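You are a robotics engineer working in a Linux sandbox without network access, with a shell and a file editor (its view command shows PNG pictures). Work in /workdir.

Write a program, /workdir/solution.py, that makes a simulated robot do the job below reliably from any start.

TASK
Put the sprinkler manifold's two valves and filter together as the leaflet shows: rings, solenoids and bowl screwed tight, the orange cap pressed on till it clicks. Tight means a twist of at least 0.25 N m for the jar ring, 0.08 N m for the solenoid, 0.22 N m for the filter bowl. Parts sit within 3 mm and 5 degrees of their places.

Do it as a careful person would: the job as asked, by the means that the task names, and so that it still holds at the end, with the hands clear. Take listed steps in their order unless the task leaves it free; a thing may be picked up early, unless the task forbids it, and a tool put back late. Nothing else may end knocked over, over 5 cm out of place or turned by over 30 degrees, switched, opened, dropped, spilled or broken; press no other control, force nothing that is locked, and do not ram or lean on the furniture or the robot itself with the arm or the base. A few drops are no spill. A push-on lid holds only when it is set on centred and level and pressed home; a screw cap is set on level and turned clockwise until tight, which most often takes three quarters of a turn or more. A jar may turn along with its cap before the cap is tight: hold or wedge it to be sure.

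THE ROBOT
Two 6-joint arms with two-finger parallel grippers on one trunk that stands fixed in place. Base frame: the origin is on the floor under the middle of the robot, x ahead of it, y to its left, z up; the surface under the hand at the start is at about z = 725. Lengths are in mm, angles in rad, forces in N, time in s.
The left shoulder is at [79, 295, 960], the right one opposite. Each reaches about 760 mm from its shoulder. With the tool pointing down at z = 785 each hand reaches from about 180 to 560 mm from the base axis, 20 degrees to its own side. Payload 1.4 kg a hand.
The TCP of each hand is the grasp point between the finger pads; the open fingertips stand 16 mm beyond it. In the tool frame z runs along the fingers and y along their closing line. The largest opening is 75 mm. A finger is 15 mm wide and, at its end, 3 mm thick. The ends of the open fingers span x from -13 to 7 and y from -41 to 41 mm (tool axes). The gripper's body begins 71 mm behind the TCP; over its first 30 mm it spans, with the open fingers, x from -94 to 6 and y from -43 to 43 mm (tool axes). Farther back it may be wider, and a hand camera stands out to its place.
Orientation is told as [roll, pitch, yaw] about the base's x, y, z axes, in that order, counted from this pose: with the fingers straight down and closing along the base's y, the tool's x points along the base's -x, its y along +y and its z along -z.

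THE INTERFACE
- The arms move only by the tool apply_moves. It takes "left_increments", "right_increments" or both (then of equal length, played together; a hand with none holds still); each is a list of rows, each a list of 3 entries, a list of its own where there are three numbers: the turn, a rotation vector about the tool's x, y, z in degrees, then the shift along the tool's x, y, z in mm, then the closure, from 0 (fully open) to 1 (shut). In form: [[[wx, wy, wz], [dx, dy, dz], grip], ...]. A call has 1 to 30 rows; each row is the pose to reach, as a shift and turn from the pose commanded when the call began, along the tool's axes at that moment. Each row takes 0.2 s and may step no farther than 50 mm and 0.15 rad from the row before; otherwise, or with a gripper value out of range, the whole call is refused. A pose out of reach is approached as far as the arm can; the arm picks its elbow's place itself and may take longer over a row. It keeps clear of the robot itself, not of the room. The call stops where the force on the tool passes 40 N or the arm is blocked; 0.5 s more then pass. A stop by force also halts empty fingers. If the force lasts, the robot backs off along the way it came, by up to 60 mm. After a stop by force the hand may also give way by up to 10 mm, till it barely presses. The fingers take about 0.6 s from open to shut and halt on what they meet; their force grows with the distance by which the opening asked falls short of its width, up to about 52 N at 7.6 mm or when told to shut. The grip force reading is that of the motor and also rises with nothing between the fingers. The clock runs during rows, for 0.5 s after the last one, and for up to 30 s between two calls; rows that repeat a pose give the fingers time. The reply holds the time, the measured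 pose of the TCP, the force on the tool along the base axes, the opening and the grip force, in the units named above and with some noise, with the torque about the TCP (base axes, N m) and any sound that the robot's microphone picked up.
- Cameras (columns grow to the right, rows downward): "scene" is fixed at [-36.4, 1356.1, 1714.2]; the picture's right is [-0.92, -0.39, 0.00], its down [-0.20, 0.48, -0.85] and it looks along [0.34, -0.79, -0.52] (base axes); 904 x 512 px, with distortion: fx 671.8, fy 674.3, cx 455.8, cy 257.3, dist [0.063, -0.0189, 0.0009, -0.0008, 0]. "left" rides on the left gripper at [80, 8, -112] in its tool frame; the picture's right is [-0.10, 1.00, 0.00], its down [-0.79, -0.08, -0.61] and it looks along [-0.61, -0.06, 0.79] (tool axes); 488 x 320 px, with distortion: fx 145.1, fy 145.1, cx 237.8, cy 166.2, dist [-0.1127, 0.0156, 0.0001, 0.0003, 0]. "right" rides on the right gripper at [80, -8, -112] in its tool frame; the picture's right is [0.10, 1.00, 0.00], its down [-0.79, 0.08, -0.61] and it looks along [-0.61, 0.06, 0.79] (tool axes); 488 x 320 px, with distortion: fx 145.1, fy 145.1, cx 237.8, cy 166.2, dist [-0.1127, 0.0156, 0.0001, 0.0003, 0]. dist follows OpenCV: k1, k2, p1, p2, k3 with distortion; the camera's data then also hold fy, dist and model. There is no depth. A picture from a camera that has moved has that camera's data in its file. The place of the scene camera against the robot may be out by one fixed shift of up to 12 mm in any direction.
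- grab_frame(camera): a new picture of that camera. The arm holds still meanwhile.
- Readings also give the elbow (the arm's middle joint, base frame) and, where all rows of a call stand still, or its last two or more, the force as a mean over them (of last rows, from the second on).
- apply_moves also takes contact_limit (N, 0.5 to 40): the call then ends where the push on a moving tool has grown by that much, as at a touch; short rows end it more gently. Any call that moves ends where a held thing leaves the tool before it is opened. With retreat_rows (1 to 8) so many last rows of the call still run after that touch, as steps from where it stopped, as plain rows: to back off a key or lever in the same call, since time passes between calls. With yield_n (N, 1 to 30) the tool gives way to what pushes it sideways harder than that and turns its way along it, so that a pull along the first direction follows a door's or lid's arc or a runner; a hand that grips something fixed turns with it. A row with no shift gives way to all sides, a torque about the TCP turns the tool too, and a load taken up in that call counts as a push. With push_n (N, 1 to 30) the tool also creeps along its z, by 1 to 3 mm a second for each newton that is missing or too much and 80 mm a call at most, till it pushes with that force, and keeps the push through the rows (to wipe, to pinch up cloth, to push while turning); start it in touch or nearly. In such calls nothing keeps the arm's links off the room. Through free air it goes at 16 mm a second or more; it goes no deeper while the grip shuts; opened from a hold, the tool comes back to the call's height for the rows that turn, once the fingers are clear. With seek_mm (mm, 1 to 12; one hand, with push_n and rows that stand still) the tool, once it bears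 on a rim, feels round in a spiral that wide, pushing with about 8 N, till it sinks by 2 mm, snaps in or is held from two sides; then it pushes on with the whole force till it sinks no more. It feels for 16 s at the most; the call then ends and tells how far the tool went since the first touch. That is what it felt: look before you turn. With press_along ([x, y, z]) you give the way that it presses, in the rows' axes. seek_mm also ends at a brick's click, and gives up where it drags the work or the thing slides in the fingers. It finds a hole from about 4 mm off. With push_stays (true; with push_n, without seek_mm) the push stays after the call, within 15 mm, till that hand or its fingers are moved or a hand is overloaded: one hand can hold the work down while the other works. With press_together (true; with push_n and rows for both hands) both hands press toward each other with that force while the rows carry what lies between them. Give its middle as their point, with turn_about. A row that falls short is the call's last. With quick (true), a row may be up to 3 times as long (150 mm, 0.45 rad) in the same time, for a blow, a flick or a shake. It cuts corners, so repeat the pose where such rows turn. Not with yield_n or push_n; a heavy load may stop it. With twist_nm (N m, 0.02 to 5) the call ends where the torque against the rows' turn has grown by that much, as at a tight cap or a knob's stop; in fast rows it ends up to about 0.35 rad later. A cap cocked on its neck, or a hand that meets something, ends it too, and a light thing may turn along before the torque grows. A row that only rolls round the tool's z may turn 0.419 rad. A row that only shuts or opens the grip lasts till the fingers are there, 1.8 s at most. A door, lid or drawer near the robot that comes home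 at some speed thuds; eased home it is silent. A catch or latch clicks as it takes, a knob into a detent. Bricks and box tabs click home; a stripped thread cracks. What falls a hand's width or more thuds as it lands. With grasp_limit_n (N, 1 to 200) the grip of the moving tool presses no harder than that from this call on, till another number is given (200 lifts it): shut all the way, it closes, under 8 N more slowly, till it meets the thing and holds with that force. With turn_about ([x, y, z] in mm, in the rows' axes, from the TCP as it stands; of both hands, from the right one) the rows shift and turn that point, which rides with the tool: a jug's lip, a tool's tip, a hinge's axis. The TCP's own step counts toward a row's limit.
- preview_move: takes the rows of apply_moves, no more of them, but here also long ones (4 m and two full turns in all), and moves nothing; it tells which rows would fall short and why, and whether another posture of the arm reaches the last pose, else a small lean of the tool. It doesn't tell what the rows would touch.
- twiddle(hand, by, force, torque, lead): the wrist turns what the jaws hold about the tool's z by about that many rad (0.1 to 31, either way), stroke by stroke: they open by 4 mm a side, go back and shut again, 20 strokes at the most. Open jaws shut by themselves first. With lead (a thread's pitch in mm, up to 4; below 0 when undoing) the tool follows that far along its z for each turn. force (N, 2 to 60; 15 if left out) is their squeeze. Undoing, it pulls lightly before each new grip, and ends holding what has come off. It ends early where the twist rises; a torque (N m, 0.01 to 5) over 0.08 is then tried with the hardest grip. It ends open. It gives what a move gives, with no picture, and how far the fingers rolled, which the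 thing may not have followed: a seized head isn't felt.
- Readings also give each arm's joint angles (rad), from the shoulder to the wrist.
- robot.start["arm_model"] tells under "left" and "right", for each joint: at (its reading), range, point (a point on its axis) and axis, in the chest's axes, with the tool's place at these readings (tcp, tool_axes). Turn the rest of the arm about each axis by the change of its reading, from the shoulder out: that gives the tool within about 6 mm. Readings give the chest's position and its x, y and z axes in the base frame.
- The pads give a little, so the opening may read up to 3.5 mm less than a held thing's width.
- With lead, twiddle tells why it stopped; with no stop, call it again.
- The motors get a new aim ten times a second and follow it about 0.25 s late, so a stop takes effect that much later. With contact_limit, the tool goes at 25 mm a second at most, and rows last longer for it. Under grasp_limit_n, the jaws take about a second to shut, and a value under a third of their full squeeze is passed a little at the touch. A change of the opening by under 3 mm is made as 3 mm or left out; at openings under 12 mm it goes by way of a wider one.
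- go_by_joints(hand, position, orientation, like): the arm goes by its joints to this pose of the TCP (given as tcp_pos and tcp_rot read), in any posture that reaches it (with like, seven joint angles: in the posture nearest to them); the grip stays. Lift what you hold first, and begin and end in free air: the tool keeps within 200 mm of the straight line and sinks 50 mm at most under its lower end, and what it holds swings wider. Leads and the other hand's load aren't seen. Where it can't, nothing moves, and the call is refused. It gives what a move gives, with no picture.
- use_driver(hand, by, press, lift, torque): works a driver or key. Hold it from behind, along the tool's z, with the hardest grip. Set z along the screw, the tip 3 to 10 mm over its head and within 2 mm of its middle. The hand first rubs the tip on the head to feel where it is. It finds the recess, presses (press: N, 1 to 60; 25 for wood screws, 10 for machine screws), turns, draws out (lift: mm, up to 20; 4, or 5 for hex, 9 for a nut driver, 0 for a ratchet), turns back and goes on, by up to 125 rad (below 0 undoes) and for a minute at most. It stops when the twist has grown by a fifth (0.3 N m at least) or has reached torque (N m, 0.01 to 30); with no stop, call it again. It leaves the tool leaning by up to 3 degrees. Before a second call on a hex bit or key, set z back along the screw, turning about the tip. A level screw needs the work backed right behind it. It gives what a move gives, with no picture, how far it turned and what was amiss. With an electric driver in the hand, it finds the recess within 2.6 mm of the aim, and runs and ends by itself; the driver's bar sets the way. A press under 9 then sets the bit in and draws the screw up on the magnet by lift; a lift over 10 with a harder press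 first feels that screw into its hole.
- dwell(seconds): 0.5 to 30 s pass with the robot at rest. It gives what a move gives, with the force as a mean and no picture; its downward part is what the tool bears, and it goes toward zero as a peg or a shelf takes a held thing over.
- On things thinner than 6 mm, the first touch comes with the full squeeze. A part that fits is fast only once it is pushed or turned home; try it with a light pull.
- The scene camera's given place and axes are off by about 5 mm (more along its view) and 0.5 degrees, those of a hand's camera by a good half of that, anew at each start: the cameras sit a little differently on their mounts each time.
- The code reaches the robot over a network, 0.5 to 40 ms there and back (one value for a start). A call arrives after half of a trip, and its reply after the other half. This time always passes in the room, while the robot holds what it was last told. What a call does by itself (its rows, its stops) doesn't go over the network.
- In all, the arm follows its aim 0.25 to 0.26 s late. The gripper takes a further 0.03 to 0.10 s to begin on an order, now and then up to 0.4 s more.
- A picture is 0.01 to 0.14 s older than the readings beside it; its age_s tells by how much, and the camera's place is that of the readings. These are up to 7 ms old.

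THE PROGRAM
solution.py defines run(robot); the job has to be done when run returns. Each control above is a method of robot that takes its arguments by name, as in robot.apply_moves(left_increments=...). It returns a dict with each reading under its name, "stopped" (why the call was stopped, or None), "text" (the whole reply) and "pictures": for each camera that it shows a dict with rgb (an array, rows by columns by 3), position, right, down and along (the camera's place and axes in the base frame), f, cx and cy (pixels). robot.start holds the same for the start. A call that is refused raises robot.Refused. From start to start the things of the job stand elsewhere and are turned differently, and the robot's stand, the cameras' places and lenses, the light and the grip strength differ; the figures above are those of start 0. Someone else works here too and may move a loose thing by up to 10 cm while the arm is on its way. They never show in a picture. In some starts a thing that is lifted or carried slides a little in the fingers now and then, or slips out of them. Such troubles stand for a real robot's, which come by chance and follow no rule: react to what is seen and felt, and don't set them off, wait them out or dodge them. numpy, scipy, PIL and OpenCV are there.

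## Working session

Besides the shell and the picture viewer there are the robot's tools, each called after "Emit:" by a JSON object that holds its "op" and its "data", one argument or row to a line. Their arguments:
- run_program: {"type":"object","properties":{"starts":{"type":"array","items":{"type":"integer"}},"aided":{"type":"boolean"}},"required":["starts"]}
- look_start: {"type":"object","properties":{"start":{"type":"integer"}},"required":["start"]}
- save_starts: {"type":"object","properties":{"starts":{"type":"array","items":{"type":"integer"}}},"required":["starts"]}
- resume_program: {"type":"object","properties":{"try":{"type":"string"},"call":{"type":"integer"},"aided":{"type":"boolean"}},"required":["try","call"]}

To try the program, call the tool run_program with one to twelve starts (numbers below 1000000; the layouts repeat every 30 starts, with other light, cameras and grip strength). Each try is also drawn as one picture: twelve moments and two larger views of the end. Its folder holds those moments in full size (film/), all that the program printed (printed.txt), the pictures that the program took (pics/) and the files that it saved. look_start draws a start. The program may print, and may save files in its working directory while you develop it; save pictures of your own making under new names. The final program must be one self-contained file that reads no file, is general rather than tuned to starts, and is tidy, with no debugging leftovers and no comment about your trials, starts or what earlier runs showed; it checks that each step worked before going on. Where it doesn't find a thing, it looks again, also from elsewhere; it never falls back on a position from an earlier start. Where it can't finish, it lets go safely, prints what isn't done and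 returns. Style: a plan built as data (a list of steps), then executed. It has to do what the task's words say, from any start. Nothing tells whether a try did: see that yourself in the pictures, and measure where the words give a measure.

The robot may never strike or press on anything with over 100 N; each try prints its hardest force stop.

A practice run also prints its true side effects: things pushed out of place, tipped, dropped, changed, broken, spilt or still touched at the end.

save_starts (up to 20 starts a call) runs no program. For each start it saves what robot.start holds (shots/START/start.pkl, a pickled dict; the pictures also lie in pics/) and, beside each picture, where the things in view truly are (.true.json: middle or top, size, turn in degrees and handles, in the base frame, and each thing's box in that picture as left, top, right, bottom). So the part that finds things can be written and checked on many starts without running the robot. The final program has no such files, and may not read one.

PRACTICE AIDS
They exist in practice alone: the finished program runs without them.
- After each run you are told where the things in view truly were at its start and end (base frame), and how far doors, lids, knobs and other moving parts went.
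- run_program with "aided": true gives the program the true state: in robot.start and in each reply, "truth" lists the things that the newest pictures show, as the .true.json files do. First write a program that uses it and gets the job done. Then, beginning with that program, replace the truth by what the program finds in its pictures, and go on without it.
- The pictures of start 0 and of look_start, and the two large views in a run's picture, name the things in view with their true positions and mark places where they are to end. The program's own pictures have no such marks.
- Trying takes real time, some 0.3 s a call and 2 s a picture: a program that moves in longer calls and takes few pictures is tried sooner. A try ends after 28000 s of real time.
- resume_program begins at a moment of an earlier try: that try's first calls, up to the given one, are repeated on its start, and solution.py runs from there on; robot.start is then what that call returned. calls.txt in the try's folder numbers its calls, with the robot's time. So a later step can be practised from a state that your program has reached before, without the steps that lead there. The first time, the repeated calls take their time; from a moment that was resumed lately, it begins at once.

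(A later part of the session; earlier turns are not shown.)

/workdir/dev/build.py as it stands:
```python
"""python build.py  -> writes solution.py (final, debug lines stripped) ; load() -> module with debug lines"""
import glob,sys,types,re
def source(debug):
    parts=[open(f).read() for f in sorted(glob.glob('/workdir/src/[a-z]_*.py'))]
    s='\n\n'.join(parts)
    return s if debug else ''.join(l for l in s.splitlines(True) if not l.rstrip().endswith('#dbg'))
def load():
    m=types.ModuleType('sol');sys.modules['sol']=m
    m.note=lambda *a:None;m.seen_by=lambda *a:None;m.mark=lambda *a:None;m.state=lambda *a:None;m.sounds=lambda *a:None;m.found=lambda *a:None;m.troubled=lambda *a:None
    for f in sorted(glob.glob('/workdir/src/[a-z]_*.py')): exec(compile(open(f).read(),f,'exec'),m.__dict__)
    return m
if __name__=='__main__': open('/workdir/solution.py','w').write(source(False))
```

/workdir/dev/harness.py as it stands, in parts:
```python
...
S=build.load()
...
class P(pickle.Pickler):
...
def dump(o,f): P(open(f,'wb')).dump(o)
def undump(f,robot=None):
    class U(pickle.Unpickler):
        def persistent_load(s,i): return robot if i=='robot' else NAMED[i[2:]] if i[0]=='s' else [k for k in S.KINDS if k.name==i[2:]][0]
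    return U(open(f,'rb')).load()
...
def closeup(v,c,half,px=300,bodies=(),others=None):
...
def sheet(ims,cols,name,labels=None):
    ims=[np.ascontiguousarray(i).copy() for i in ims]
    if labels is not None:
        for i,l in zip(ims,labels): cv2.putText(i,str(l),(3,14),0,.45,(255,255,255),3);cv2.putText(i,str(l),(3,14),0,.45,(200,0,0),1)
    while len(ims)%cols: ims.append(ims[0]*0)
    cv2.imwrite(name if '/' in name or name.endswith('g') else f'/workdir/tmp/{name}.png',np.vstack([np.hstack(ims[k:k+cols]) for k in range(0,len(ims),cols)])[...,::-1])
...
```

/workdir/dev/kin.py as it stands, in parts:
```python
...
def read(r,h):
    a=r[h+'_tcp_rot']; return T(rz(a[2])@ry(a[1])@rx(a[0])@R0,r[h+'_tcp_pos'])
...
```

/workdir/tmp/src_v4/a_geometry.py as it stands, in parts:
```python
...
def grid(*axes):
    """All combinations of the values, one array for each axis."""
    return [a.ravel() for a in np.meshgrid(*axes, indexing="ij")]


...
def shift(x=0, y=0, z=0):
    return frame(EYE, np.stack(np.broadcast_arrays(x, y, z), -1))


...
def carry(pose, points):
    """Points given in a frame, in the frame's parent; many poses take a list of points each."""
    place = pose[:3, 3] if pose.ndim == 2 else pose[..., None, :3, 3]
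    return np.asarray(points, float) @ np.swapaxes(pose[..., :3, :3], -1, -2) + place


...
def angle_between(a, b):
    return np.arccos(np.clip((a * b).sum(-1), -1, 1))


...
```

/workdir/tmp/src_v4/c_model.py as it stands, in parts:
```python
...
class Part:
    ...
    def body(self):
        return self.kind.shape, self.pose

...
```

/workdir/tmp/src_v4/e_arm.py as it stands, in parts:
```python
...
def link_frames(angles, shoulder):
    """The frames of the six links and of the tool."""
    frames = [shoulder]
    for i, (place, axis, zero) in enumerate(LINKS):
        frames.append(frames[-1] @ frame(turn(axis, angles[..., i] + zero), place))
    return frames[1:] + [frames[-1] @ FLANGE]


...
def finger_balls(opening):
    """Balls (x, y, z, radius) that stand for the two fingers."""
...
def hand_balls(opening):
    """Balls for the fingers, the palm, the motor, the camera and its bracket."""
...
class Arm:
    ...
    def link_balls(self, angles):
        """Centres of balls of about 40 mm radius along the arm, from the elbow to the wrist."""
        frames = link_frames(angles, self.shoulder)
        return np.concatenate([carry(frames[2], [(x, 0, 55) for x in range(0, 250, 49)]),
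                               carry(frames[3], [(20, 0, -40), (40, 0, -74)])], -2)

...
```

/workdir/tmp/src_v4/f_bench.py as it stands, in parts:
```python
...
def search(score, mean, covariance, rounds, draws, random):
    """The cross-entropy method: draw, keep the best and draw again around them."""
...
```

View /workdir/tmp/a.jpg

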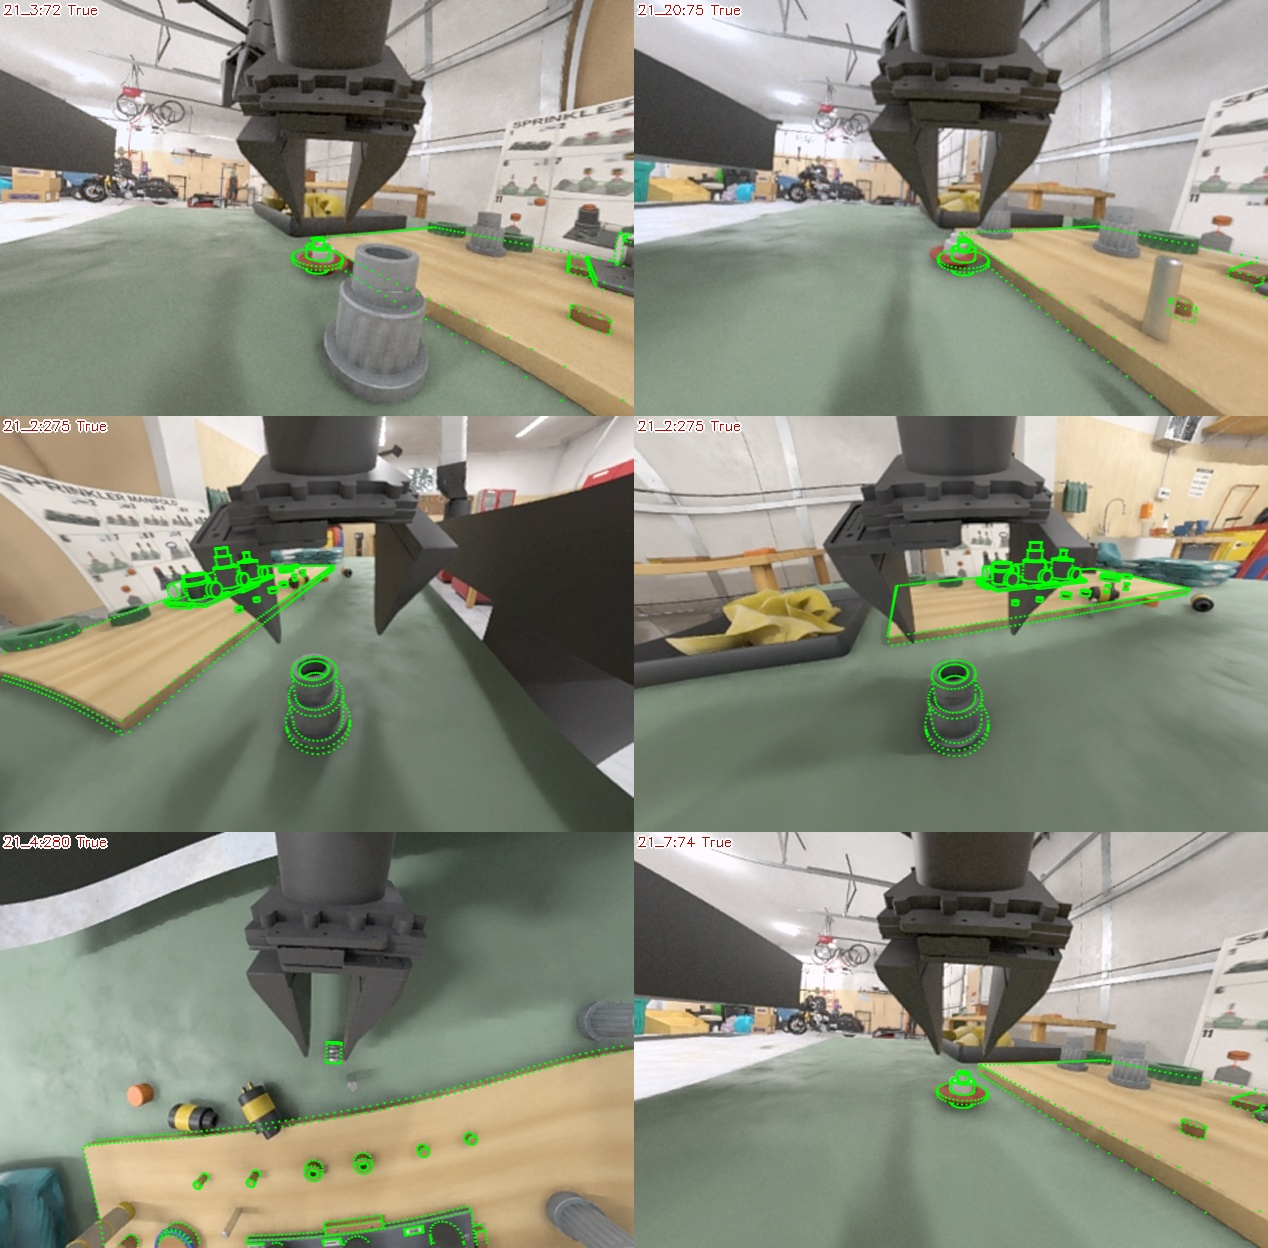

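```bash
cd /workdir/dev; cat > t44.py <<'E'
from harness import *
import re,collections
D=pickle.load(open('../runs/022_start0/prev.pkl','rb'));pos=[];neg=[];why=collections.Counter()
for h,Q,t in D:
    m=re.search(r'\(row (\d+): ([^;]*);',t);k=int(m.group(1)) if m else 31;why[m.group(2) if m else t[:20]]+=1
    if h=='left': Q=Q*[-1,1,1,1,-1,-1]
    if m and 'body' in m.group(2): pos.append(np.r_[Q[k-1],h=='left'])
    neg+= [np.r_[q,h=='left'] for q in Q[max(k-5,0):k-1]]
print(why);pos=np.array(pos);neg=np.array(neg);sh=S.shift(60,-300,960);print(len(pos),len(neg))
pickle.dump((pos,neg),open('../tmp/body.pkl','wb'))
class A: shoulder=sh
def balls(Q):
    Q=Q[:,:6];T=S.link_frames(Q,sh)[-1];hb=S.hand_balls(40);L=S.Arm.link_balls(A,Q)
    return np.concatenate([L,S.carry(T,hb[:,:3])],1),np.r_[np.full(L.shape[1],40),hb[:,3]]
Pp,r=balls(pos);Pn,_=balls(neg)
# lowest x reached by permitted poses, by y and z
import matplotlib;matplotlib.use('Agg');import matplotlib.pyplot as plt
f,ax=plt.subplots(2,3,figsize=(15,9));X=Pn.reshape(-1,3);R=np.tile(r,len(Pn))
for a,(lo,hi) in zip(ax.ravel(),[(700,800),(800,880),(880,960),(960,1040),(1040,1120),(1120,1300)]):
    k=np.flatnonzero((X[:,2]>lo)&(X[:,2]<hi)&(X[:,0]<260)&(abs(X[:,1])<300));k=np.random.permutation(k)[:6000]
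    a.add_collection(matplotlib.collections.EllipseCollection(2*R[k],2*R[k],0*k,units='xy',offsets=X[k][:,[1,0]],offset_transform=a.transData,color='b',alpha=.3));a.set_xlim(-300,300);a.set_ylim(-100,280);a.set_aspect(1);a.set_title(f'{lo}-{hi}');a.grid()
plt.tight_layout();plt.savefig('../tmp/a.png',dpi=70)
E
python t44.py
```

```text
Counter({'every row is in reac': 517, "the arm would meet the robot's body": 332, 'joint 6 at its end (1 is at the shoulder)': 33, 'joint 4 at its end (1 is at the shoulder)': 12, 'the arm would meet the other arm': 3, 'joint 4, 6 at its end (1 is at the shoulder)': 2, "the arm can't take that pose from this posture": 1})
332 3600Traceback (most recent call last):
  File "/workdir/dev/t44.py", line 17, in <module>
    import matplotlib;matplotlib.use('Agg');import matplotlib.pyplot as plt
    ^^^^^^^^^^^^^^^^^
ModuleNotFoundError: No module named 'matplotlib'
```

View /workdir/tmp/a.png

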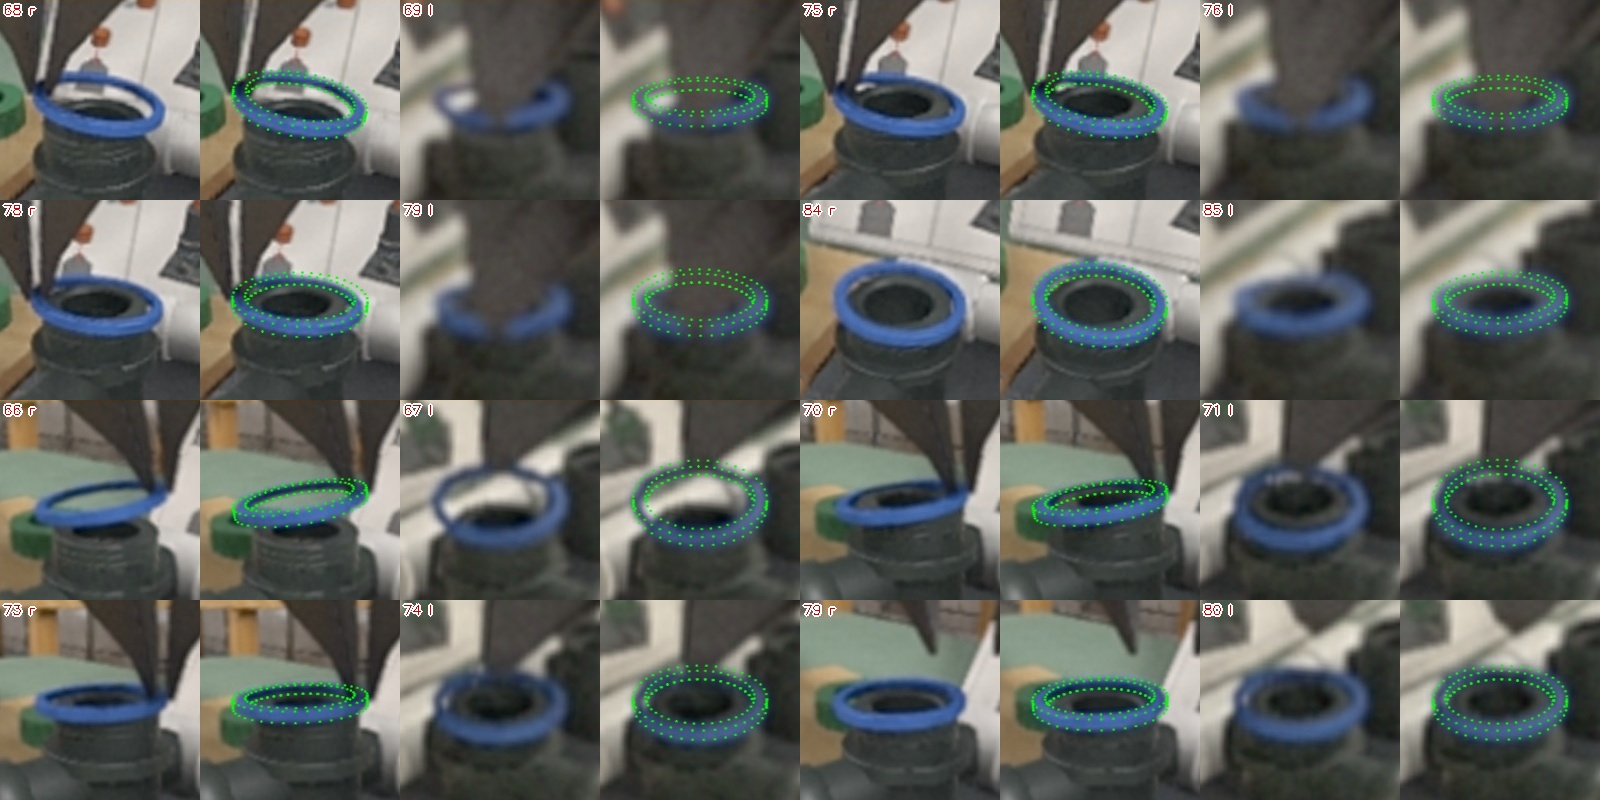

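```bash
cd /workdir/dev; python - <<'E'
s=open('t44.py').read();s=s[:s.index('import matplotlib')]
s+='''X=Pn.reshape(-1,3);R=np.tile(r,len(Pn));ims=[];L=[]
for lo,hi in [(700,800),(800,880),(880,960),(960,1040),(1040,1120),(1120,1300)]:
    im=np.full((230,360,3),255,np.uint8)
    for p,q in zip(X[(X[:,2]>lo)&(X[:,2]<hi)],R[(X[:,2]>lo)&(X[:,2]<hi)]): cv2.circle(im,(int(180+p[1]*.6),int(170-p[0]*.6)),int(q*.6),(120,140,255),-1)
    im[20::30]=0;im[:,::30]=0;im[170]=(255,0,0);im[:,180]=(255,0,0);ims.append(im);L.append(f'{lo}-{hi}')
sheet(ims,3,'/workdir/tmp/a.jpg',L)
'''
open('t44.py','w').write(s)
E
python t44.py
```

```text
Counter({'every row is in reac': 517, "the arm would meet the robot's body": 332, 'joint 6 at its end (1 is at the shoulder)': 33, 'joint 4 at its end (1 is at the shoulder)': 12, 'the arm would meet the other arm': 3, 'joint 4, 6 at its end (1 is at the shoulder)': 2, "the arm can't take that pose from this posture": 1})
332 3600
```

View /workdir/tmp/a.jpg

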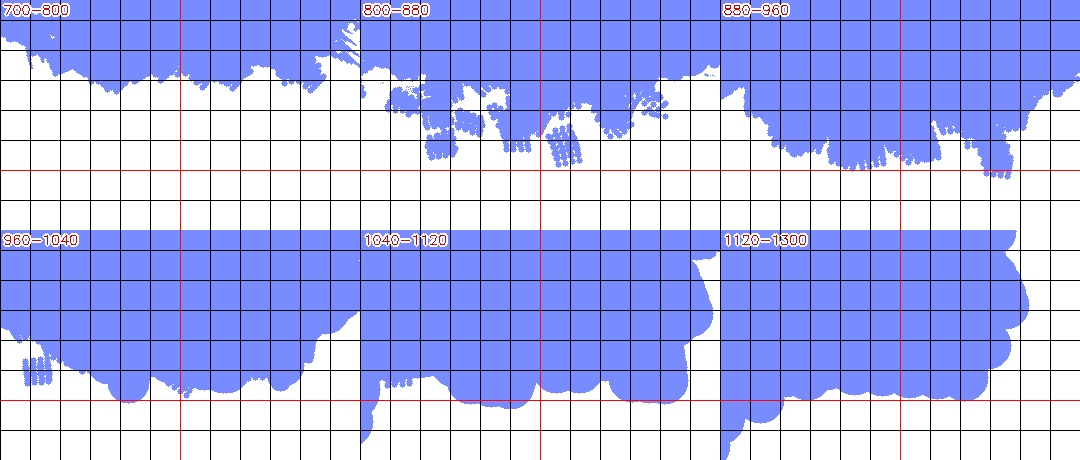

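```bash
cd /workdir/dev; cat > t45.py <<'E'
from harness import *
pos,neg=pickle.load(open('../tmp/body.pkl','rb'));sh=S.shift(60,-300,960)
class A: shoulder=sh
hb=S.hand_balls(40)
def balls(Q):
    Q=Q[:,:6];T=S.link_frames(Q,sh)[-1];L=S.Arm.link_balls(A,Q)
    return np.concatenate([L,S.carry(T,hb[:,:3])],1),np.r_[np.full(L.shape[1],40),hb[:,3]]
Pp,r=balls(pos);Pn,_=balls(neg)
from scipy.optimize import differential_evolution as de
sel=np.r_[np.arange(8),8+np.flatnonzero((hb[:,2]<-70))];Pp=Pp[:,sel].astype(np.float32);Pn=Pn[::2,sel].astype(np.float32);r=r[sel]
def dist(P,x):
    # box about y=0 : front, half width, bottom, top
    d=np.maximum(np.stack([P[...,0]-x[0],abs(P[...,1])-x[1],np.maximum(x[2]-P[...,2],P[...,2]-x[3])],-1),0)
    return (np.sqrt((d*d).sum(-1))-r).min(1)
def cost(x): return np.minimum(np.maximum(dist(Pp,x),0),30).mean()+6*np.minimum(np.maximum(-dist(Pn,x)+1,0),30).mean()
res=de(cost,[(0,200),(0,500),(500,1000),(700,1100)],maxiter=25,popsize=10,seed=0,polish=False);print(res.x,res.fun)
d=dist(Pp,res.x);print(np.percentile(d,[5,25,50,75,90,99]),np.percentile(dist(Pn,res.x),[0,1,5,25]))
for i in np.argsort(-d)[::12][:22]:
    T=S.link_frames(pos[i,:6],sh)[-1];print(round(d[i]),pos[i],'tcp',T[:3,3].round(),'cam',S.carry(T,(95,0,-120)).round(),'mot',S.carry(T,(-44,0,-166)).round())
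E
python t45.py
```

```text
[184.19 291.95 896.25 882.66] 9.287105796697865
[-22.79  -4.99   0.84  12.37  31.26  85.34] [-26.2  -11.68   0.79  11.81]
114 [-0.86 -0.53  2.49  1.31  0.39 -1.18  0.  ] tcp [ 198. -304.  942.] cam [ 213. -267. 1090.] mot [ 143. -396. 1077.]
53 [ 1.18  0.71  1.3   1.17  0.01 -0.18  1.  ] tcp [198.  61. 871.] cam [149. -14. 995.] mot [ 226.  104. 1035.]
39 [ 0.81  0.69  1.68  1.34  0.34 -0.45  1.  ] tcp [178. -71. 861.] cam [ 175.  -74. 1014.] mot [309. -38. 966.]
29 [ 0.8   0.85  2.16 -0.6   1.47  0.84  1.  ] tcp [201.  79. 787.] cam [286. -15. 701.] mot [309. -41. 843.]
22 [ 0.18  0.4   2.52  0.51  0.5  -0.96  1.  ] tcp [ 193. -164.  789.] cam [ 179. -155.  941.] mot [ 272. -262.  906.]
16 [ 0.76  0.44  2.19  0.61 -0.54 -1.28  0.  ] tcp [ 288. -151.  779.] cam [175. -65. 838.] mot [274. -95. 941.]
15 [ 0.58 -0.04  2.53  0.53  0.39 -1.61  1.  ] tcp [198. -85. 855.] cam [ 163.  -58. 1002.] mot [ 239. -182.  991.]
12 [ 1.03  0.41  2.25  0.13 -0.85 -0.75  1.  ] tcp [322. -67. 808.] cam [169. -64. 812.] mot [224. -27. 943.]
9 [ 1.12  1.    1.06  1.49  0.05 -0.12  1.  ] tcp [199.  22. 837.] cam [179. -10. 985.] mot [258. 112. 971.]
7 [ 0.76  0.53  2.35  0.6  -0.22  0.54  0.  ] tcp [ 217. -232.  761.] cam [ 207. -270.  909.] mot [ 241. -128.  896.]
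5 [1.12 0.83 1.4  0.59 0.78 1.09 1.  ] tcp [193. 184. 820.] cam [301.  76. 831.] mot [262. 122. 964.]
4 [ 1.18  0.63  1.79  0.3  -0.81 -1.02  1.  ] tcp [320.  77. 823.] cam [167.  81. 824.] mot [219.  80. 961.]
2 [ 1.    0.34  2.11  0.69 -0.02 -1.49  1.  ] tcp [192. -20. 818.] cam [107.  26. 936.] mot [229. -39. 985.]
2 [ 1.04  0.33  2.33 -0.13 -0.61 -0.58  0.  ] tcp [312. -18. 817.] cam [163. -52. 827.] mot [218. -28. 960.]
1 [1.22 0.71 1.6  0.27 0.2  0.29 1.  ] tcp [216. 182. 814.] cam [216.  36. 861.] mot [217. 125. 977.]
0 [ 1.09  0.47  2.03  0.66 -0.18  1.17  0.  ] tcp [267. -54. 806.] cam [ 308. -115.  940.] mot [214.  -5. 962.]
-1 [0.96 0.29 2.25 0.34 0.43 0.93 1.  ] tcp [211. -17. 806.] cam [ 266. -146.  865.] mot [233. -52. 972.]
-2 [ 1.05  0.36  2.09  0.77 -0.06  0.57  1.  ] tcp [218. -92. 821.] cam [ 222. -174.  950.] mot [214. -32. 981.]
-2 [ 1.1   0.44  2.02  0.67 -0.23  1.33  0.  ] tcp [277. -48. 818.] cam [323. -97. 956.] mot [212.  -3. 970.]
-3 [ 1.37  0.68  2.02 -1.03 -0.5   0.    1.  ] tcp [251. 232. 906.] cam [172. 132. 821.] mot [144. 110. 963.]
-4 [ 1.46 -0.16  2.62  0.93 -0.97 -1.59  0.  ] tcp [ 186. -184.  870.] cam [  34. -168.  859.] mot [  78. -141.  996.]
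-6 [ 1.14  0.62  1.69  0.55 -0.7  -0.91  1.  ] tcp [313.  61. 835.] cam [162.  55. 860.] mot [233.  79. 986.]
```

```bash
cd /workdir/dev; cat > t45.py <<'E'
from harness import *
pos,neg=pickle.load(open('../tmp/body.pkl','rb'));sh=S.shift(60,-300,960)
class A: shoulder=sh
hb=S.hand_balls(40)
def balls(Q):
    Q=Q[:,:6];T=S.link_frames(Q,sh)[-1];L=S.Arm.link_balls(A,Q)
    return np.concatenate([L,S.carry(T,hb[:,:3])],1),np.r_[np.full(L.shape[1],40),hb[:,3]]
Pp,r=balls(pos);Pn,_=balls(neg)
tree=S.KDTree(Pn.reshape(-1,3)[::2]);d=tree.query(Pp.reshape(-1,3))[0].reshape(Pp.shape[:2])
ims=[]
for a,b_ in ((0,2),(1,0),(1,2)):
    im=np.full((500,500,3),255,np.uint8);o=np.array([0,-500,600.]);o[0]=-100;sc=np.array([1,.5,1.]) if 1 else 1
    to=lambda p:(int((p[a]-o[a])*sc[a]),int(499-(p[b_]-o[b_])*sc[b_]))
    X=np.vstack([Pn[:,8:].reshape(-1,3)[::3]])
    if a==0: X=X[abs(X[:,1])<220]
    elif b_==0: X=X[(X[:,2]>860)&(X[:,2]<930)]
    else: X=X[(X[:,0]<170)&(X[:,0]>130)]
    for p in X: cv2.circle(im,to(p),1,(150,170,255),-1)
    for i in range(len(pos)):
        for j in np.flatnonzero(d[i]>9): cv2.circle(im,to(Pp[i,j]),1,(255,0,0) if j>=8 else (0,150,0),-1)
    im[49::50]=0;im[:,::50]=0;ims.append(im)
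sheet(ims,3,'/workdir/tmp/a.jpg',['x(-100..400) z(600..1100)','y(-500..500) x(-100..400)','y z'])
E
python t45.py
```

```text
(no output)
```

View /workdir/tmp/a.jpg

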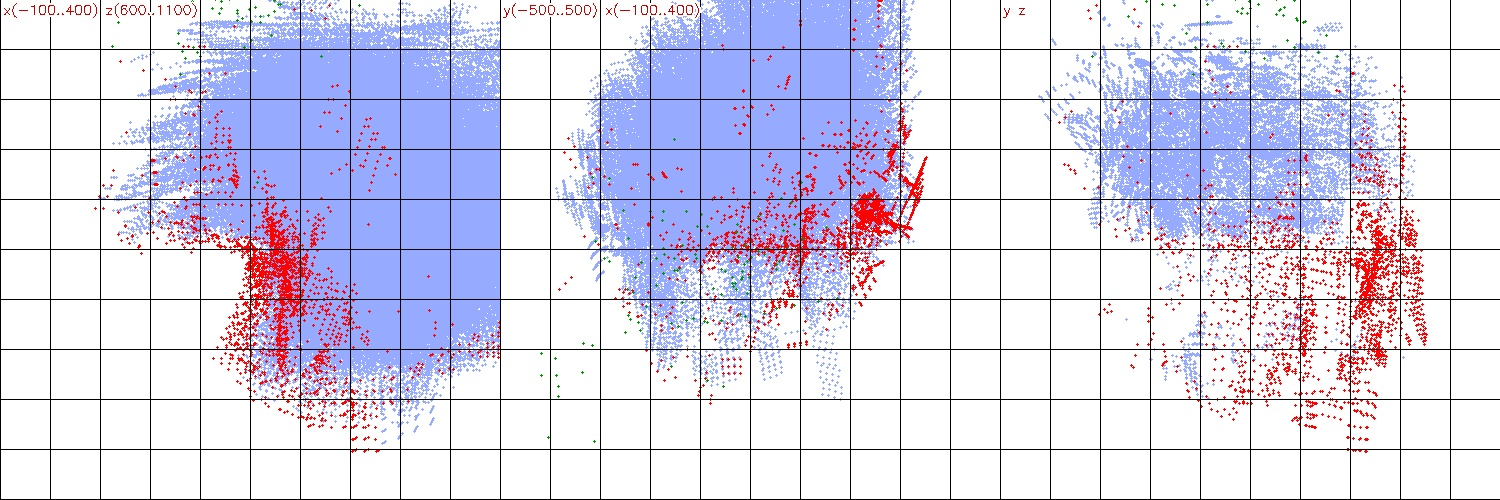

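```bash
cd /workdir/dev; cat > t45.py <<'E'
from harness import *
pos,neg=pickle.load(open('../tmp/body.pkl','rb'));sh=S.shift(60,-300,960)
class A: shoulder=sh
hb=S.hand_balls(74);nf=len(S.finger_balls(74));grp=np.r_[[0]*8,[1]*nf,[2]*84,[3]*3,[4]*36,[5]*4]
def balls(Q):
    Q=Q[:,:6];T=S.link_frames(Q,sh)[-1];L=S.Arm.link_balls(A,Q)
    return np.concatenate([L,S.carry(T,hb[:,:3])],1),np.r_[np.full(L.shape[1],40),hb[:,3]]
Pp,r=balls(pos);Pn,_=balls(neg[::2]);sel=np.flatnonzero((grp!=1)|(np.arange(len(grp))%3==0));Pp,Pn,r,grp=Pp[:,sel].astype('f'),Pn[:,sel].astype('f'),r[sel],grp[sel]
from scipy.optimize import differential_evolution as de
def dist(P,x,al=False):
    a=np.maximum(P[...,0]-x[0],0);b=np.maximum(P[...,2]-x[1],0)
    d=np.sqrt(a*a+b*b)-(r+x[2:8][grp]).astype('f')
    return d if al else d.min(1)
def cost(x): return np.clip(dist(Pp,x),0,25).mean()+3*np.clip(-dist(Pn,x),0,25).mean()
res=de(cost,[(90,200),(780,920)]+[(-30,60)]*6,maxiter=40,popsize=6,seed=0,polish=False);print(res.x,res.fun)
d=dist(Pp,res.x);print(np.percentile(d,[5,25,50,75,90,99]),np.percentile(dist(Pn,res.x),[0,1,5,25]),np.bincount(grp[dist(Pp,res.x,1).argmin(1)]))
for i in np.argsort(-d)[::5][:14]:
    T=S.link_frames(pos[i,:6],sh)[-1];print(round(d[i]),pos[i],'tcp',T[:3,3].round(),'cam',S.carry(T,(95,0,-120)).round(),'mot',S.carry(T,(-44,0,-166)).round())
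for q in ([.58,.11,2.65,-.12,1.6-1.571,.01],[1.255,.611,1.974,.698,2.25-1.571,-1.112],[1.09,.59,2.4,-.06,2.24-1.571,-1.88]):
    P,_=balls(np.array([q]));T=S.link_frames(np.array(q),sh)[-1];print(T[:3,3],dist(P[:,sel],res.x))
E
python t45.py
```

```text
[158.02 859.68  17.62   9.71  20.19  -5.44  -6.09 -19.4 ] 1.172589701766576
[-19.13 -10.58  -6.2    0.09   0.09  51.38] [-10.79  -0.73   1.68  15.36] [ 25 139  68   2  98]
72 [ 0.11 -0.57  2.48  0.87 -0.29 -0.41  1.  ] tcp [ 237. -311.  920.] cam [ 112. -254.  987.] mot [ 214. -282. 1088.]
35 [ 0.97 -0.56  2.5   1.21 -0.21  1.09  0.  ] tcp [ 180. -254.  923.] cam [ 203. -321. 1058.] mot [ 133. -194. 1077.]
26 [ 0.01 -0.55  2.48  1.22 -0.21 -1.41  1.  ] tcp [ 185. -291.  910.] cam [ 169. -174. 1008.] mot [ 193. -299. 1081.]
4 [0.88 0.43 2.01 0.96 0.57 1.95 1.  ] tcp [202. -42. 817.] cam [339. -94. 860.] mot [261. -57. 978.]
1 [0.62 0.1  2.51 0.57 0.09 1.51 1.  ] tcp [ 249. -201.  799.] cam [ 309. -288.  910.] mot [ 240. -172.  968.]
0 [ 1.46 -0.16  2.62  0.93 -0.97 -1.59  0.  ] tcp [ 186. -184.  870.] cam [  34. -168.  859.] mot [  78. -141.  996.]
0 [ 1.23 -0.37  2.77  0.24 -0.96 -0.77  1.  ] tcp [ 238. -153.  878.] cam [  87. -171.  859.] mot [ 117. -141.  999.]
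0 [ 1.21  0.72  1.62  0.36 -0.79 -0.8   0.  ] tcp [318. 111. 824.] cam [167.  87. 828.] mot [218. 115. 963.]
0 [ 0.98  0.33  2.71 -0.74 -0.72 -0.5   0.  ] tcp [319. -85. 802.] cam [ 169. -104.  779.] mot [198. -96. 923.]
0 [ 1.28  0.23  2.33 -0.39 -0.27 -0.17  1.  ] tcp [223. 106. 877.] cam [136. -19. 862.] mot [ 155.   12. 1004.]
0 [ 1.1   0.63  1.85  0.22 -0.5  -0.64  0.  ] tcp [308.  66. 789.] cam [166.  23. 828.] mot [242.  61. 948.]
0 [ 1.18  0.52  1.87  0.16 -0.42 -0.55  1.  ] tcp [280. 109. 834.] cam [148.  37. 864.] mot [214.  73. 989.]
0 [ 1.14  0.26  2.64 -0.6  -1.1  -0.65  1.  ] tcp [314. -75. 851.] cam [171. -67. 796.] mot [169. -64. 943.]
0 [ 0.82 -0.42  2.87  0.04 -0.13 -0.16  1.  ] tcp [ 225. -145.  834.] cam [ 103. -230.  870.] mot [ 169. -183.  992.]
[ 285.82 -146.81  785.57] [0.09]
[ 27.    34.13 825.8 ] [-29.19]
[ 84.51  41.09 774.57] [-29.19]
```

```bash
cd /workdir/dev; cat > t46.py <<'E'
import re,glob,sys
kind=sys.argv[2]
for f in sorted(glob.glob(f'/workdir/runs/{sys.argv[1].zfill(3)}_start*/trace.txt')):
    on=False;out=''
    for l in open(f):
        l=re.sub(r' +',' ',l.strip()).replace('[ ','[').replace(' ]',']');w=l.split()
        if len(w)<2: continue
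        if w[1]=='BEGIN': on=kind in l.split(' t ')[0]
        if not on: continue
        n=lambda s:' '.join(f'{float(x):.1f}' for x in re.findall(r'-?\d+\.?\d*',s))
        if w[1]=='plan': out+='\n'+f.split('/')[-2][4:]+' '+l[l.index('[')+2:l.index('[')+20]
        if w[1]=='held': h=n(l[l.index('['):])
        if w[1]=='entry': out+=f"\n  {w[0]} H({h}) E({n(l[l.index('['):l.index(']')])})"
        if w[1] in('enter','circled','sink','rocked','seated'): out+=f" {w[1][0:2]}({' '.join(n(l[l.index('['):l.index(']')]).split()[:3 if w[1]!='seated' else 5])})"
        if w[1]=='examine' and 'e1.1' in l: out+=' X'+l[l.index(')')+1:].replace('e1.1 TRUE ','')
    print(out,end='')
E
python t46.py 21 spring; python t46.py 21 plunger
```

```text
start0 'left', 45, 8.9, [
  122 H(-1.3 -0.2 -0.6 4.0 10.0) E(-0.8 0.6 65.5 -9.1 3.5) en(4.5 -0.8 62.1) ci(2.8 -1.1 61.2)
  132 H(0.1 -0.8 -0.8 20.0 18.0) E(-1.6 0.0 67.5 -9.2 3.5) en(2.5 -0.3 59.6) ci(0.6 -0.8 57.9) si(0.1 -1.0 54.5) se(1.0 -0.7 56.1 -0.2 0.3) X t1 q0.02 sh0.51 t0 err(0.4,0.6,-0.3)
start0 'right', 45, 8.9, 
  167 H(0.2 -0.8 -0.3 10.0 10.0) E(-1.1 -0.1 66.5 -9.0 -3.5) en(2.5 -0.9 60.2) ci(1.6 -0.3 59.4)
  177 H(-0.1 -0.4 -1.6 10.0 8.0) E(-1.3 -0.1 67.6 -9.4 -3.3) en(2.7 -0.0 60.0) ci(2.6 -0.2 58.7) si(2.9 0.2 56.8) ro(4.2 -0.3 53.7) se(3.5 1.1 53.1 -1.5 0.4) X t0 q-0.15 sh0.35 t0 err(-0.8,1.7,-0.0) X t1 q-0.02 sh0.52 t0 err(0.3,0.4,-0.9)
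start11 'left', 35, 8.1, [
  127 H(2.3 -1.8 2.0 10.0 9.0) E(-1.8 1.1 65.7 -9.1 3.2) en(2.1 0.6 60.0) ci(2.1 -0.7 57.5) si(0.7 -1.3 55.6) se(1.8 -0.8 53.7 0.3 0.1) X t0 q-0.07 sh0.62 t0 err(-0.7,-0.4,-0.0)
start11 'right', 35, 8.1, 
  167 H(0.1 -0.9 -1.4 10.0 10.0) E(-1.1 -0.1 66.7 -8.5 -5.0) en(2.0 1.4 60.3) ci(1.3 1.0 58.9) si(1.6 0.7 57.8) ro(3.5 0.3 53.3) se(5.9 2.1 52.4 -12.8 -6.8) X t0 q0.06 sh0.49 t0 err(0.0,0.2,-0.1)
start2 'right', 35, 8.1, 
  182 H(-2.6 -1.2 -1.3 10.0 27.0) E(-1.2 -0.1 66.7 -9.1 -3.3) en(3.3 0.8 58.4) si(2.4 0.9 55.2) se(0.3 -0.0 55.3 -0.6 -0.2) X t1 q0.06 sh0.46 t0 err(-6.9,-1.7,0.5)
start2 'right', 30, 8.8, 
  216 H(-4.6 -3.8 -0.1 10.0 9.0) E(-1.1 -0.3 66.9 -9.8 -1.8) en(2.8 -0.8 56.1) si(2.4 -1.3 54.6) se(-1.4 -0.0 53.5 14.7 2.9) X t0 q0.17 sh0.49 t0 err(-5.7,-3.8,0.2)
start4 'right', 35, 8.1, 
  124 H(-1.1 -0.9 3.6 10.0 21.0) E(-1.4 -0.2 66.4 -9.1 -3.2) en(4.5 2.2 62.7) ci(5.3 1.1 62.0)
  133 H(0.1 0.5 2.2 10.0 3.0) E(-0.9 -0.7 66.5 -9.2 -3.2) en(2.4 0.6 60.5) ci(0.9 0.6 59.2) si(1.3 0.3 56.4) se(1.2 1.4 55.5 -0.5 -0.0) X t0 q-0.02 sh0.44 t0 err(-0.4,-0.3,-0.2)
start4 'right', -25, 7.9,
  167 H(-1.3 0.3 0.8 23.0 9.0) E(-1.8 -1.1 64.6 -1.3 -9.8) en(0.2 1.1 61.1) ci(0.8 1.8 60.8)
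  176 H(-0.2 2.2 -1.0 10.0 4.0) E(-0.4 -1.3 65.1 -1.7 -9.6) en(1.9 1.5 60.9) ci(0.9 1.7 60.7)
  186 H(0.3 2.9 0.5 3.0 12.0) E(-0.7 -0.2 63.8 0.4 0.1) en(-0.5 0.5 61.5) ci(1.0 0.8 61.8)
  196 H(0.3 3.5 0.1 9.0 5.0) E(-1.4 -1.6 65.5 -1.7 -9.7) en(1.1 1.7 62.2) ci(1.7 1.9 61.3)
  206 H(0.3 1.9 -0.3 10.0 4.0) E(0.3 -0.6 66.5 -1.8 -9.9) en(2.7 1.2 60.8) ci(2.8 1.2 60.3)
start4 'right', 50, 7.5, 
start4 'right', 50, 7.5, 
start4 'right', 50, 7.5, 
start7 'left', 35, 8.1, [
  118 H(-0.1 -0.1 -1.1 10.0 9.0) E(-1.2 0.8 65.9 -8.2 4.8) en(1.5 -1.0 59.6) ci(0.6 -0.8 57.5) si(0.3 -0.1 53.9) se(0.6 -0.1 52.9 0.1 0.3) X t1 q-0.06 sh0.45 t0 err(-0.3,1.4,-0.4)
start7 'right', 30, 8.1, 
  153 H(-3.1 -2.2 -0.7 10.0 24.0) E(-1.0 -0.5 66.9 -8.7 -5.0) en(3.4 4.2 61.0) ci(2.9 3.0 59.8)
  163 H(-2.4 -3.4 0.3 10.0 20.0) E(-1.4 -0.5 66.6 -8.7 -4.9) en(3.4 2.6 61.6) ci(3.2 1.4 61.2)
  173 H(-1.9 -1.3 0.3 0.0 0.0) E(-1.0 0.0 66.8 0.1 0.1) en(0.6 0.3 59.8) ci(1.8 1.0 58.4) si(2.7 0.7 56.9) ro(4.3 1.0 54.0) se(2.8 -0.2 53.2 10.9 7.1) X t0 q-0.03 sh0.41 t0 err(-0.1,1.0,0.0)
start8 'left', 45, 8.9, [
  136 H(4.2 -1.2 -4.5 12.0 22.0) E(-0.6 1.0 65.5 -9.3 3.2) en(2.7 -0.7 59.2) ci(1.7 -0.6 59.9)
  146 H(3.5 -1.0 -3.1 9.0 20.0) E(-0.5 0.8 67.0 -9.6 3.3) en(1.1 -0.3 59.6) ci(1.2 1.0 57.7) si(-0.2 0.4 52.9) se(1.7 -0.4 50.4 0.6 -0.5) X t1 q0.01 sh0.55 t0 err(0.3,0.3,-0.5)
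start8 'right', 45, 8.9, 
  183 H(3.9 2.3 2.2 10.0 6.0) E(-0.8 -1.1 65.4 -9.2 -3.3) en(6.5 2.5 64.9) ci(5.5 3.1 64.7)
  192 H(1.4 1.2 -0.6 7.0 5.0) E(-1.4 -0.6 66.5 -9.2 -3.3) en(3.9 1.7 62.1) ci(2.4 1.2 60.7)
  202 H(1.7 1.0 -0.0 1.0 0.0) E(-2.5 -1.1 64.1 0.3 0.3) en(0.3 0.9 61.4) ci(0.6 1.1 60.7)
  212 H(1.6 0.2 -0.3 4.0 11.0) E(-1.0 0.4 66.1 -9.5 -3.4) en(5.6 2.8 63.8) ci(2.3 0.1 58.9) si(2.5 0.4 56.7) ro(4.7 0.2 55.6) se(4.4 0.9 54.8 -1.8 0.6) X t0 q-0.02 sh0.57 t0 err(-0.5,-0.7,-0.2)
start0 'right', 55, 25.9,
  525 H(1.9 1.7 -0.4 0.0 0.0) E(-0.5 -0.2 87.6 -0.1 0.2) en(0.3 0.5 80.7) si(1.3 0.9 80.0) ro(3.4 1.7 76.7) se(3.4 1.5 76.1 -1.1 -0.1)
start0 'left', 80, 29.3,  X t0 q0.08 sh0.59 t0 err(3.5,0.8,-0.8)
start0 'right', 55, 25.9,
  576 H(1.5 1.5 -2.3 0.0 0.0) E(-0.4 -0.6 87.6 0.1 0.0) en(-0.6 -0.2 79.3) si(0.7 -0.2 78.4) se(-6.5 -2.9 82.3 13.1 4.6)
  588 H(-1.0 -0.1 -1.8 1.0 7.0) E(-0.9 -0.5 86.7 0.3 0.2) en(-0.4 0.1 80.9) si(2.0 0.6 80.6) ro(5.4 1.0 81.4) ro(3.0 -0.2 76.2) se(1.6 0.7 76.5 -1.3 0.7)
start0 'left', 80, 29.3, 
start0 'left', 60, 28.2, 
start0 'left', 60, 28.2, 
start0 'left', 55, 25.9, 
start0 'left', 70, 27.1, 
start0 'left', 60, 28.2, 
start0 'left', 60, 28.2, 
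start0 'left', 55, 25.9, 
start0 'left', 60, 28.2, 
start0 'left', 60, 28.2, 
start0 'left', 60, 28.2, 
start11 'left', 70, 27.1, 
start11 'left', 35, 24.7, 
  512 H(17.4 6.6 0.7 0.0 1.0) E(-0.4 0.1 87.7 0.1 0.2) en(-0.7 0.9 78.0) si(-0.4 0.8 76.4) se(-1.3 0.1 76.9 0.6 0.1) X t1 q0.02 sh0.75 t0 err(17.4,6.4,-0.1)
start11 'right', 55, 25.9,
  546 H(20.6 6.0 -0.4 0.0 1.0) E(-0.3 -0.6 87.3 -0.0 -0.1) en(0.7 -0.1 80.2) si(1.5 0.5 79.8) ro(3.7 1.5 75.8) se(3.2 0.8 75.4 -0.8 0.1) X t0 q0.00 sh0.71 t0 err(21.2,5.7,0.7)
start7 'left', 55, 25.9, 
  536 H(1.5 2.8 -0.8 1.0 0.0) E(-0.8 0.4 87.5 0.1 -0.1) en(-0.3 -0.7 79.4) si(-0.4 -0.2 76.4) se(-0.5 0.5 77.2 -0.1 -0.1) X t0 q0.11 sh0.65 t0 err(1.7,3.0,-0.6)
start7 'left', 55, 25.9, 
  572 H(2.9 4.0 -0.3 0.0 0.0) E(-0.3 0.6 87.1 -0.0 -0.2) en(0.7 0.4 80.5) si(2.5 -0.9 79.7) ro(2.6 -4.2 76.8) se(2.7 -4.2 76.2 -0.4 1.4) X t1 q0.19 sh0.60 t0 err(2.7,3.0,-0.4)
start8 'left', 55, 25.9, 
  592 H(3.0 0.6 -0.8 0.0 2.0) E(0.2 -0.1 87.5 0.1 0.1) en(0.4 -1.0 80.0) si(2.7 -1.6 79.6) ro(4.0 -3.0 76.8) se(-1.6 0.6 76.4 11.3 -3.6)
start8 'left', 60, 28.2,  X t0 q-0.04 sh0.63 t0 err(1.5,0.7,0.6)
start8 'right', 70, 24.8,
start8 'right', 60, 28.2,
start8 'right', 80, 29.3,
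  706 H(4.1 0.6 -1.7 0.0 18.0) E(-0.8 0.1 88.5 0.0 0.0) en(-0.2 0.3 80.8) si(2.1 1.5 79.2) ro(3.2 0.2 77.1) se(2.1 0.4 77.1 -0.8 0.1) X t0 q0.12 sh0.60 t0 err(4.6,2.1,-0.6)
```

```bash
cd /workdir/dev; cat > t47.py <<'E'
from harness import *
import glob
ims=[];L=[];half=float(sys.argv[1])
for a in sys.argv[2:]:
    r,n=a.split(':');fs=sorted(glob.glob(f'../runs/{r.split("_")[0].zfill(3)}_start{r.split("_")[1]}/cases/*.pkl'));f=[x for x in fs if 'begin' not in x and int(x.split('/')[-1][:4])<=int(n)][-1];c=undump(f);p=c['part']
    for v in c['views'][:2]:
        ims+=[closeup(v,p.middle,half,190),closeup(v,p.middle,half,190,[p.body])];L+=[f"{r}:{c['n']} t{c['truth']['tilt'] if c['truth'] else ''}",f'{np.degrees(S.angle_between(p.axis,S.Z)):.0f}']
sheet(ims,8,'/workdir/tmp/a.jpg',L)
E
python t47.py 22 21_2:182 21_7:153 21_4:124 21_8:136 21_8:183 21_7:118 21_11:127 21_0:122 21_4:167 21_4:186
```

```text
(no output)
```

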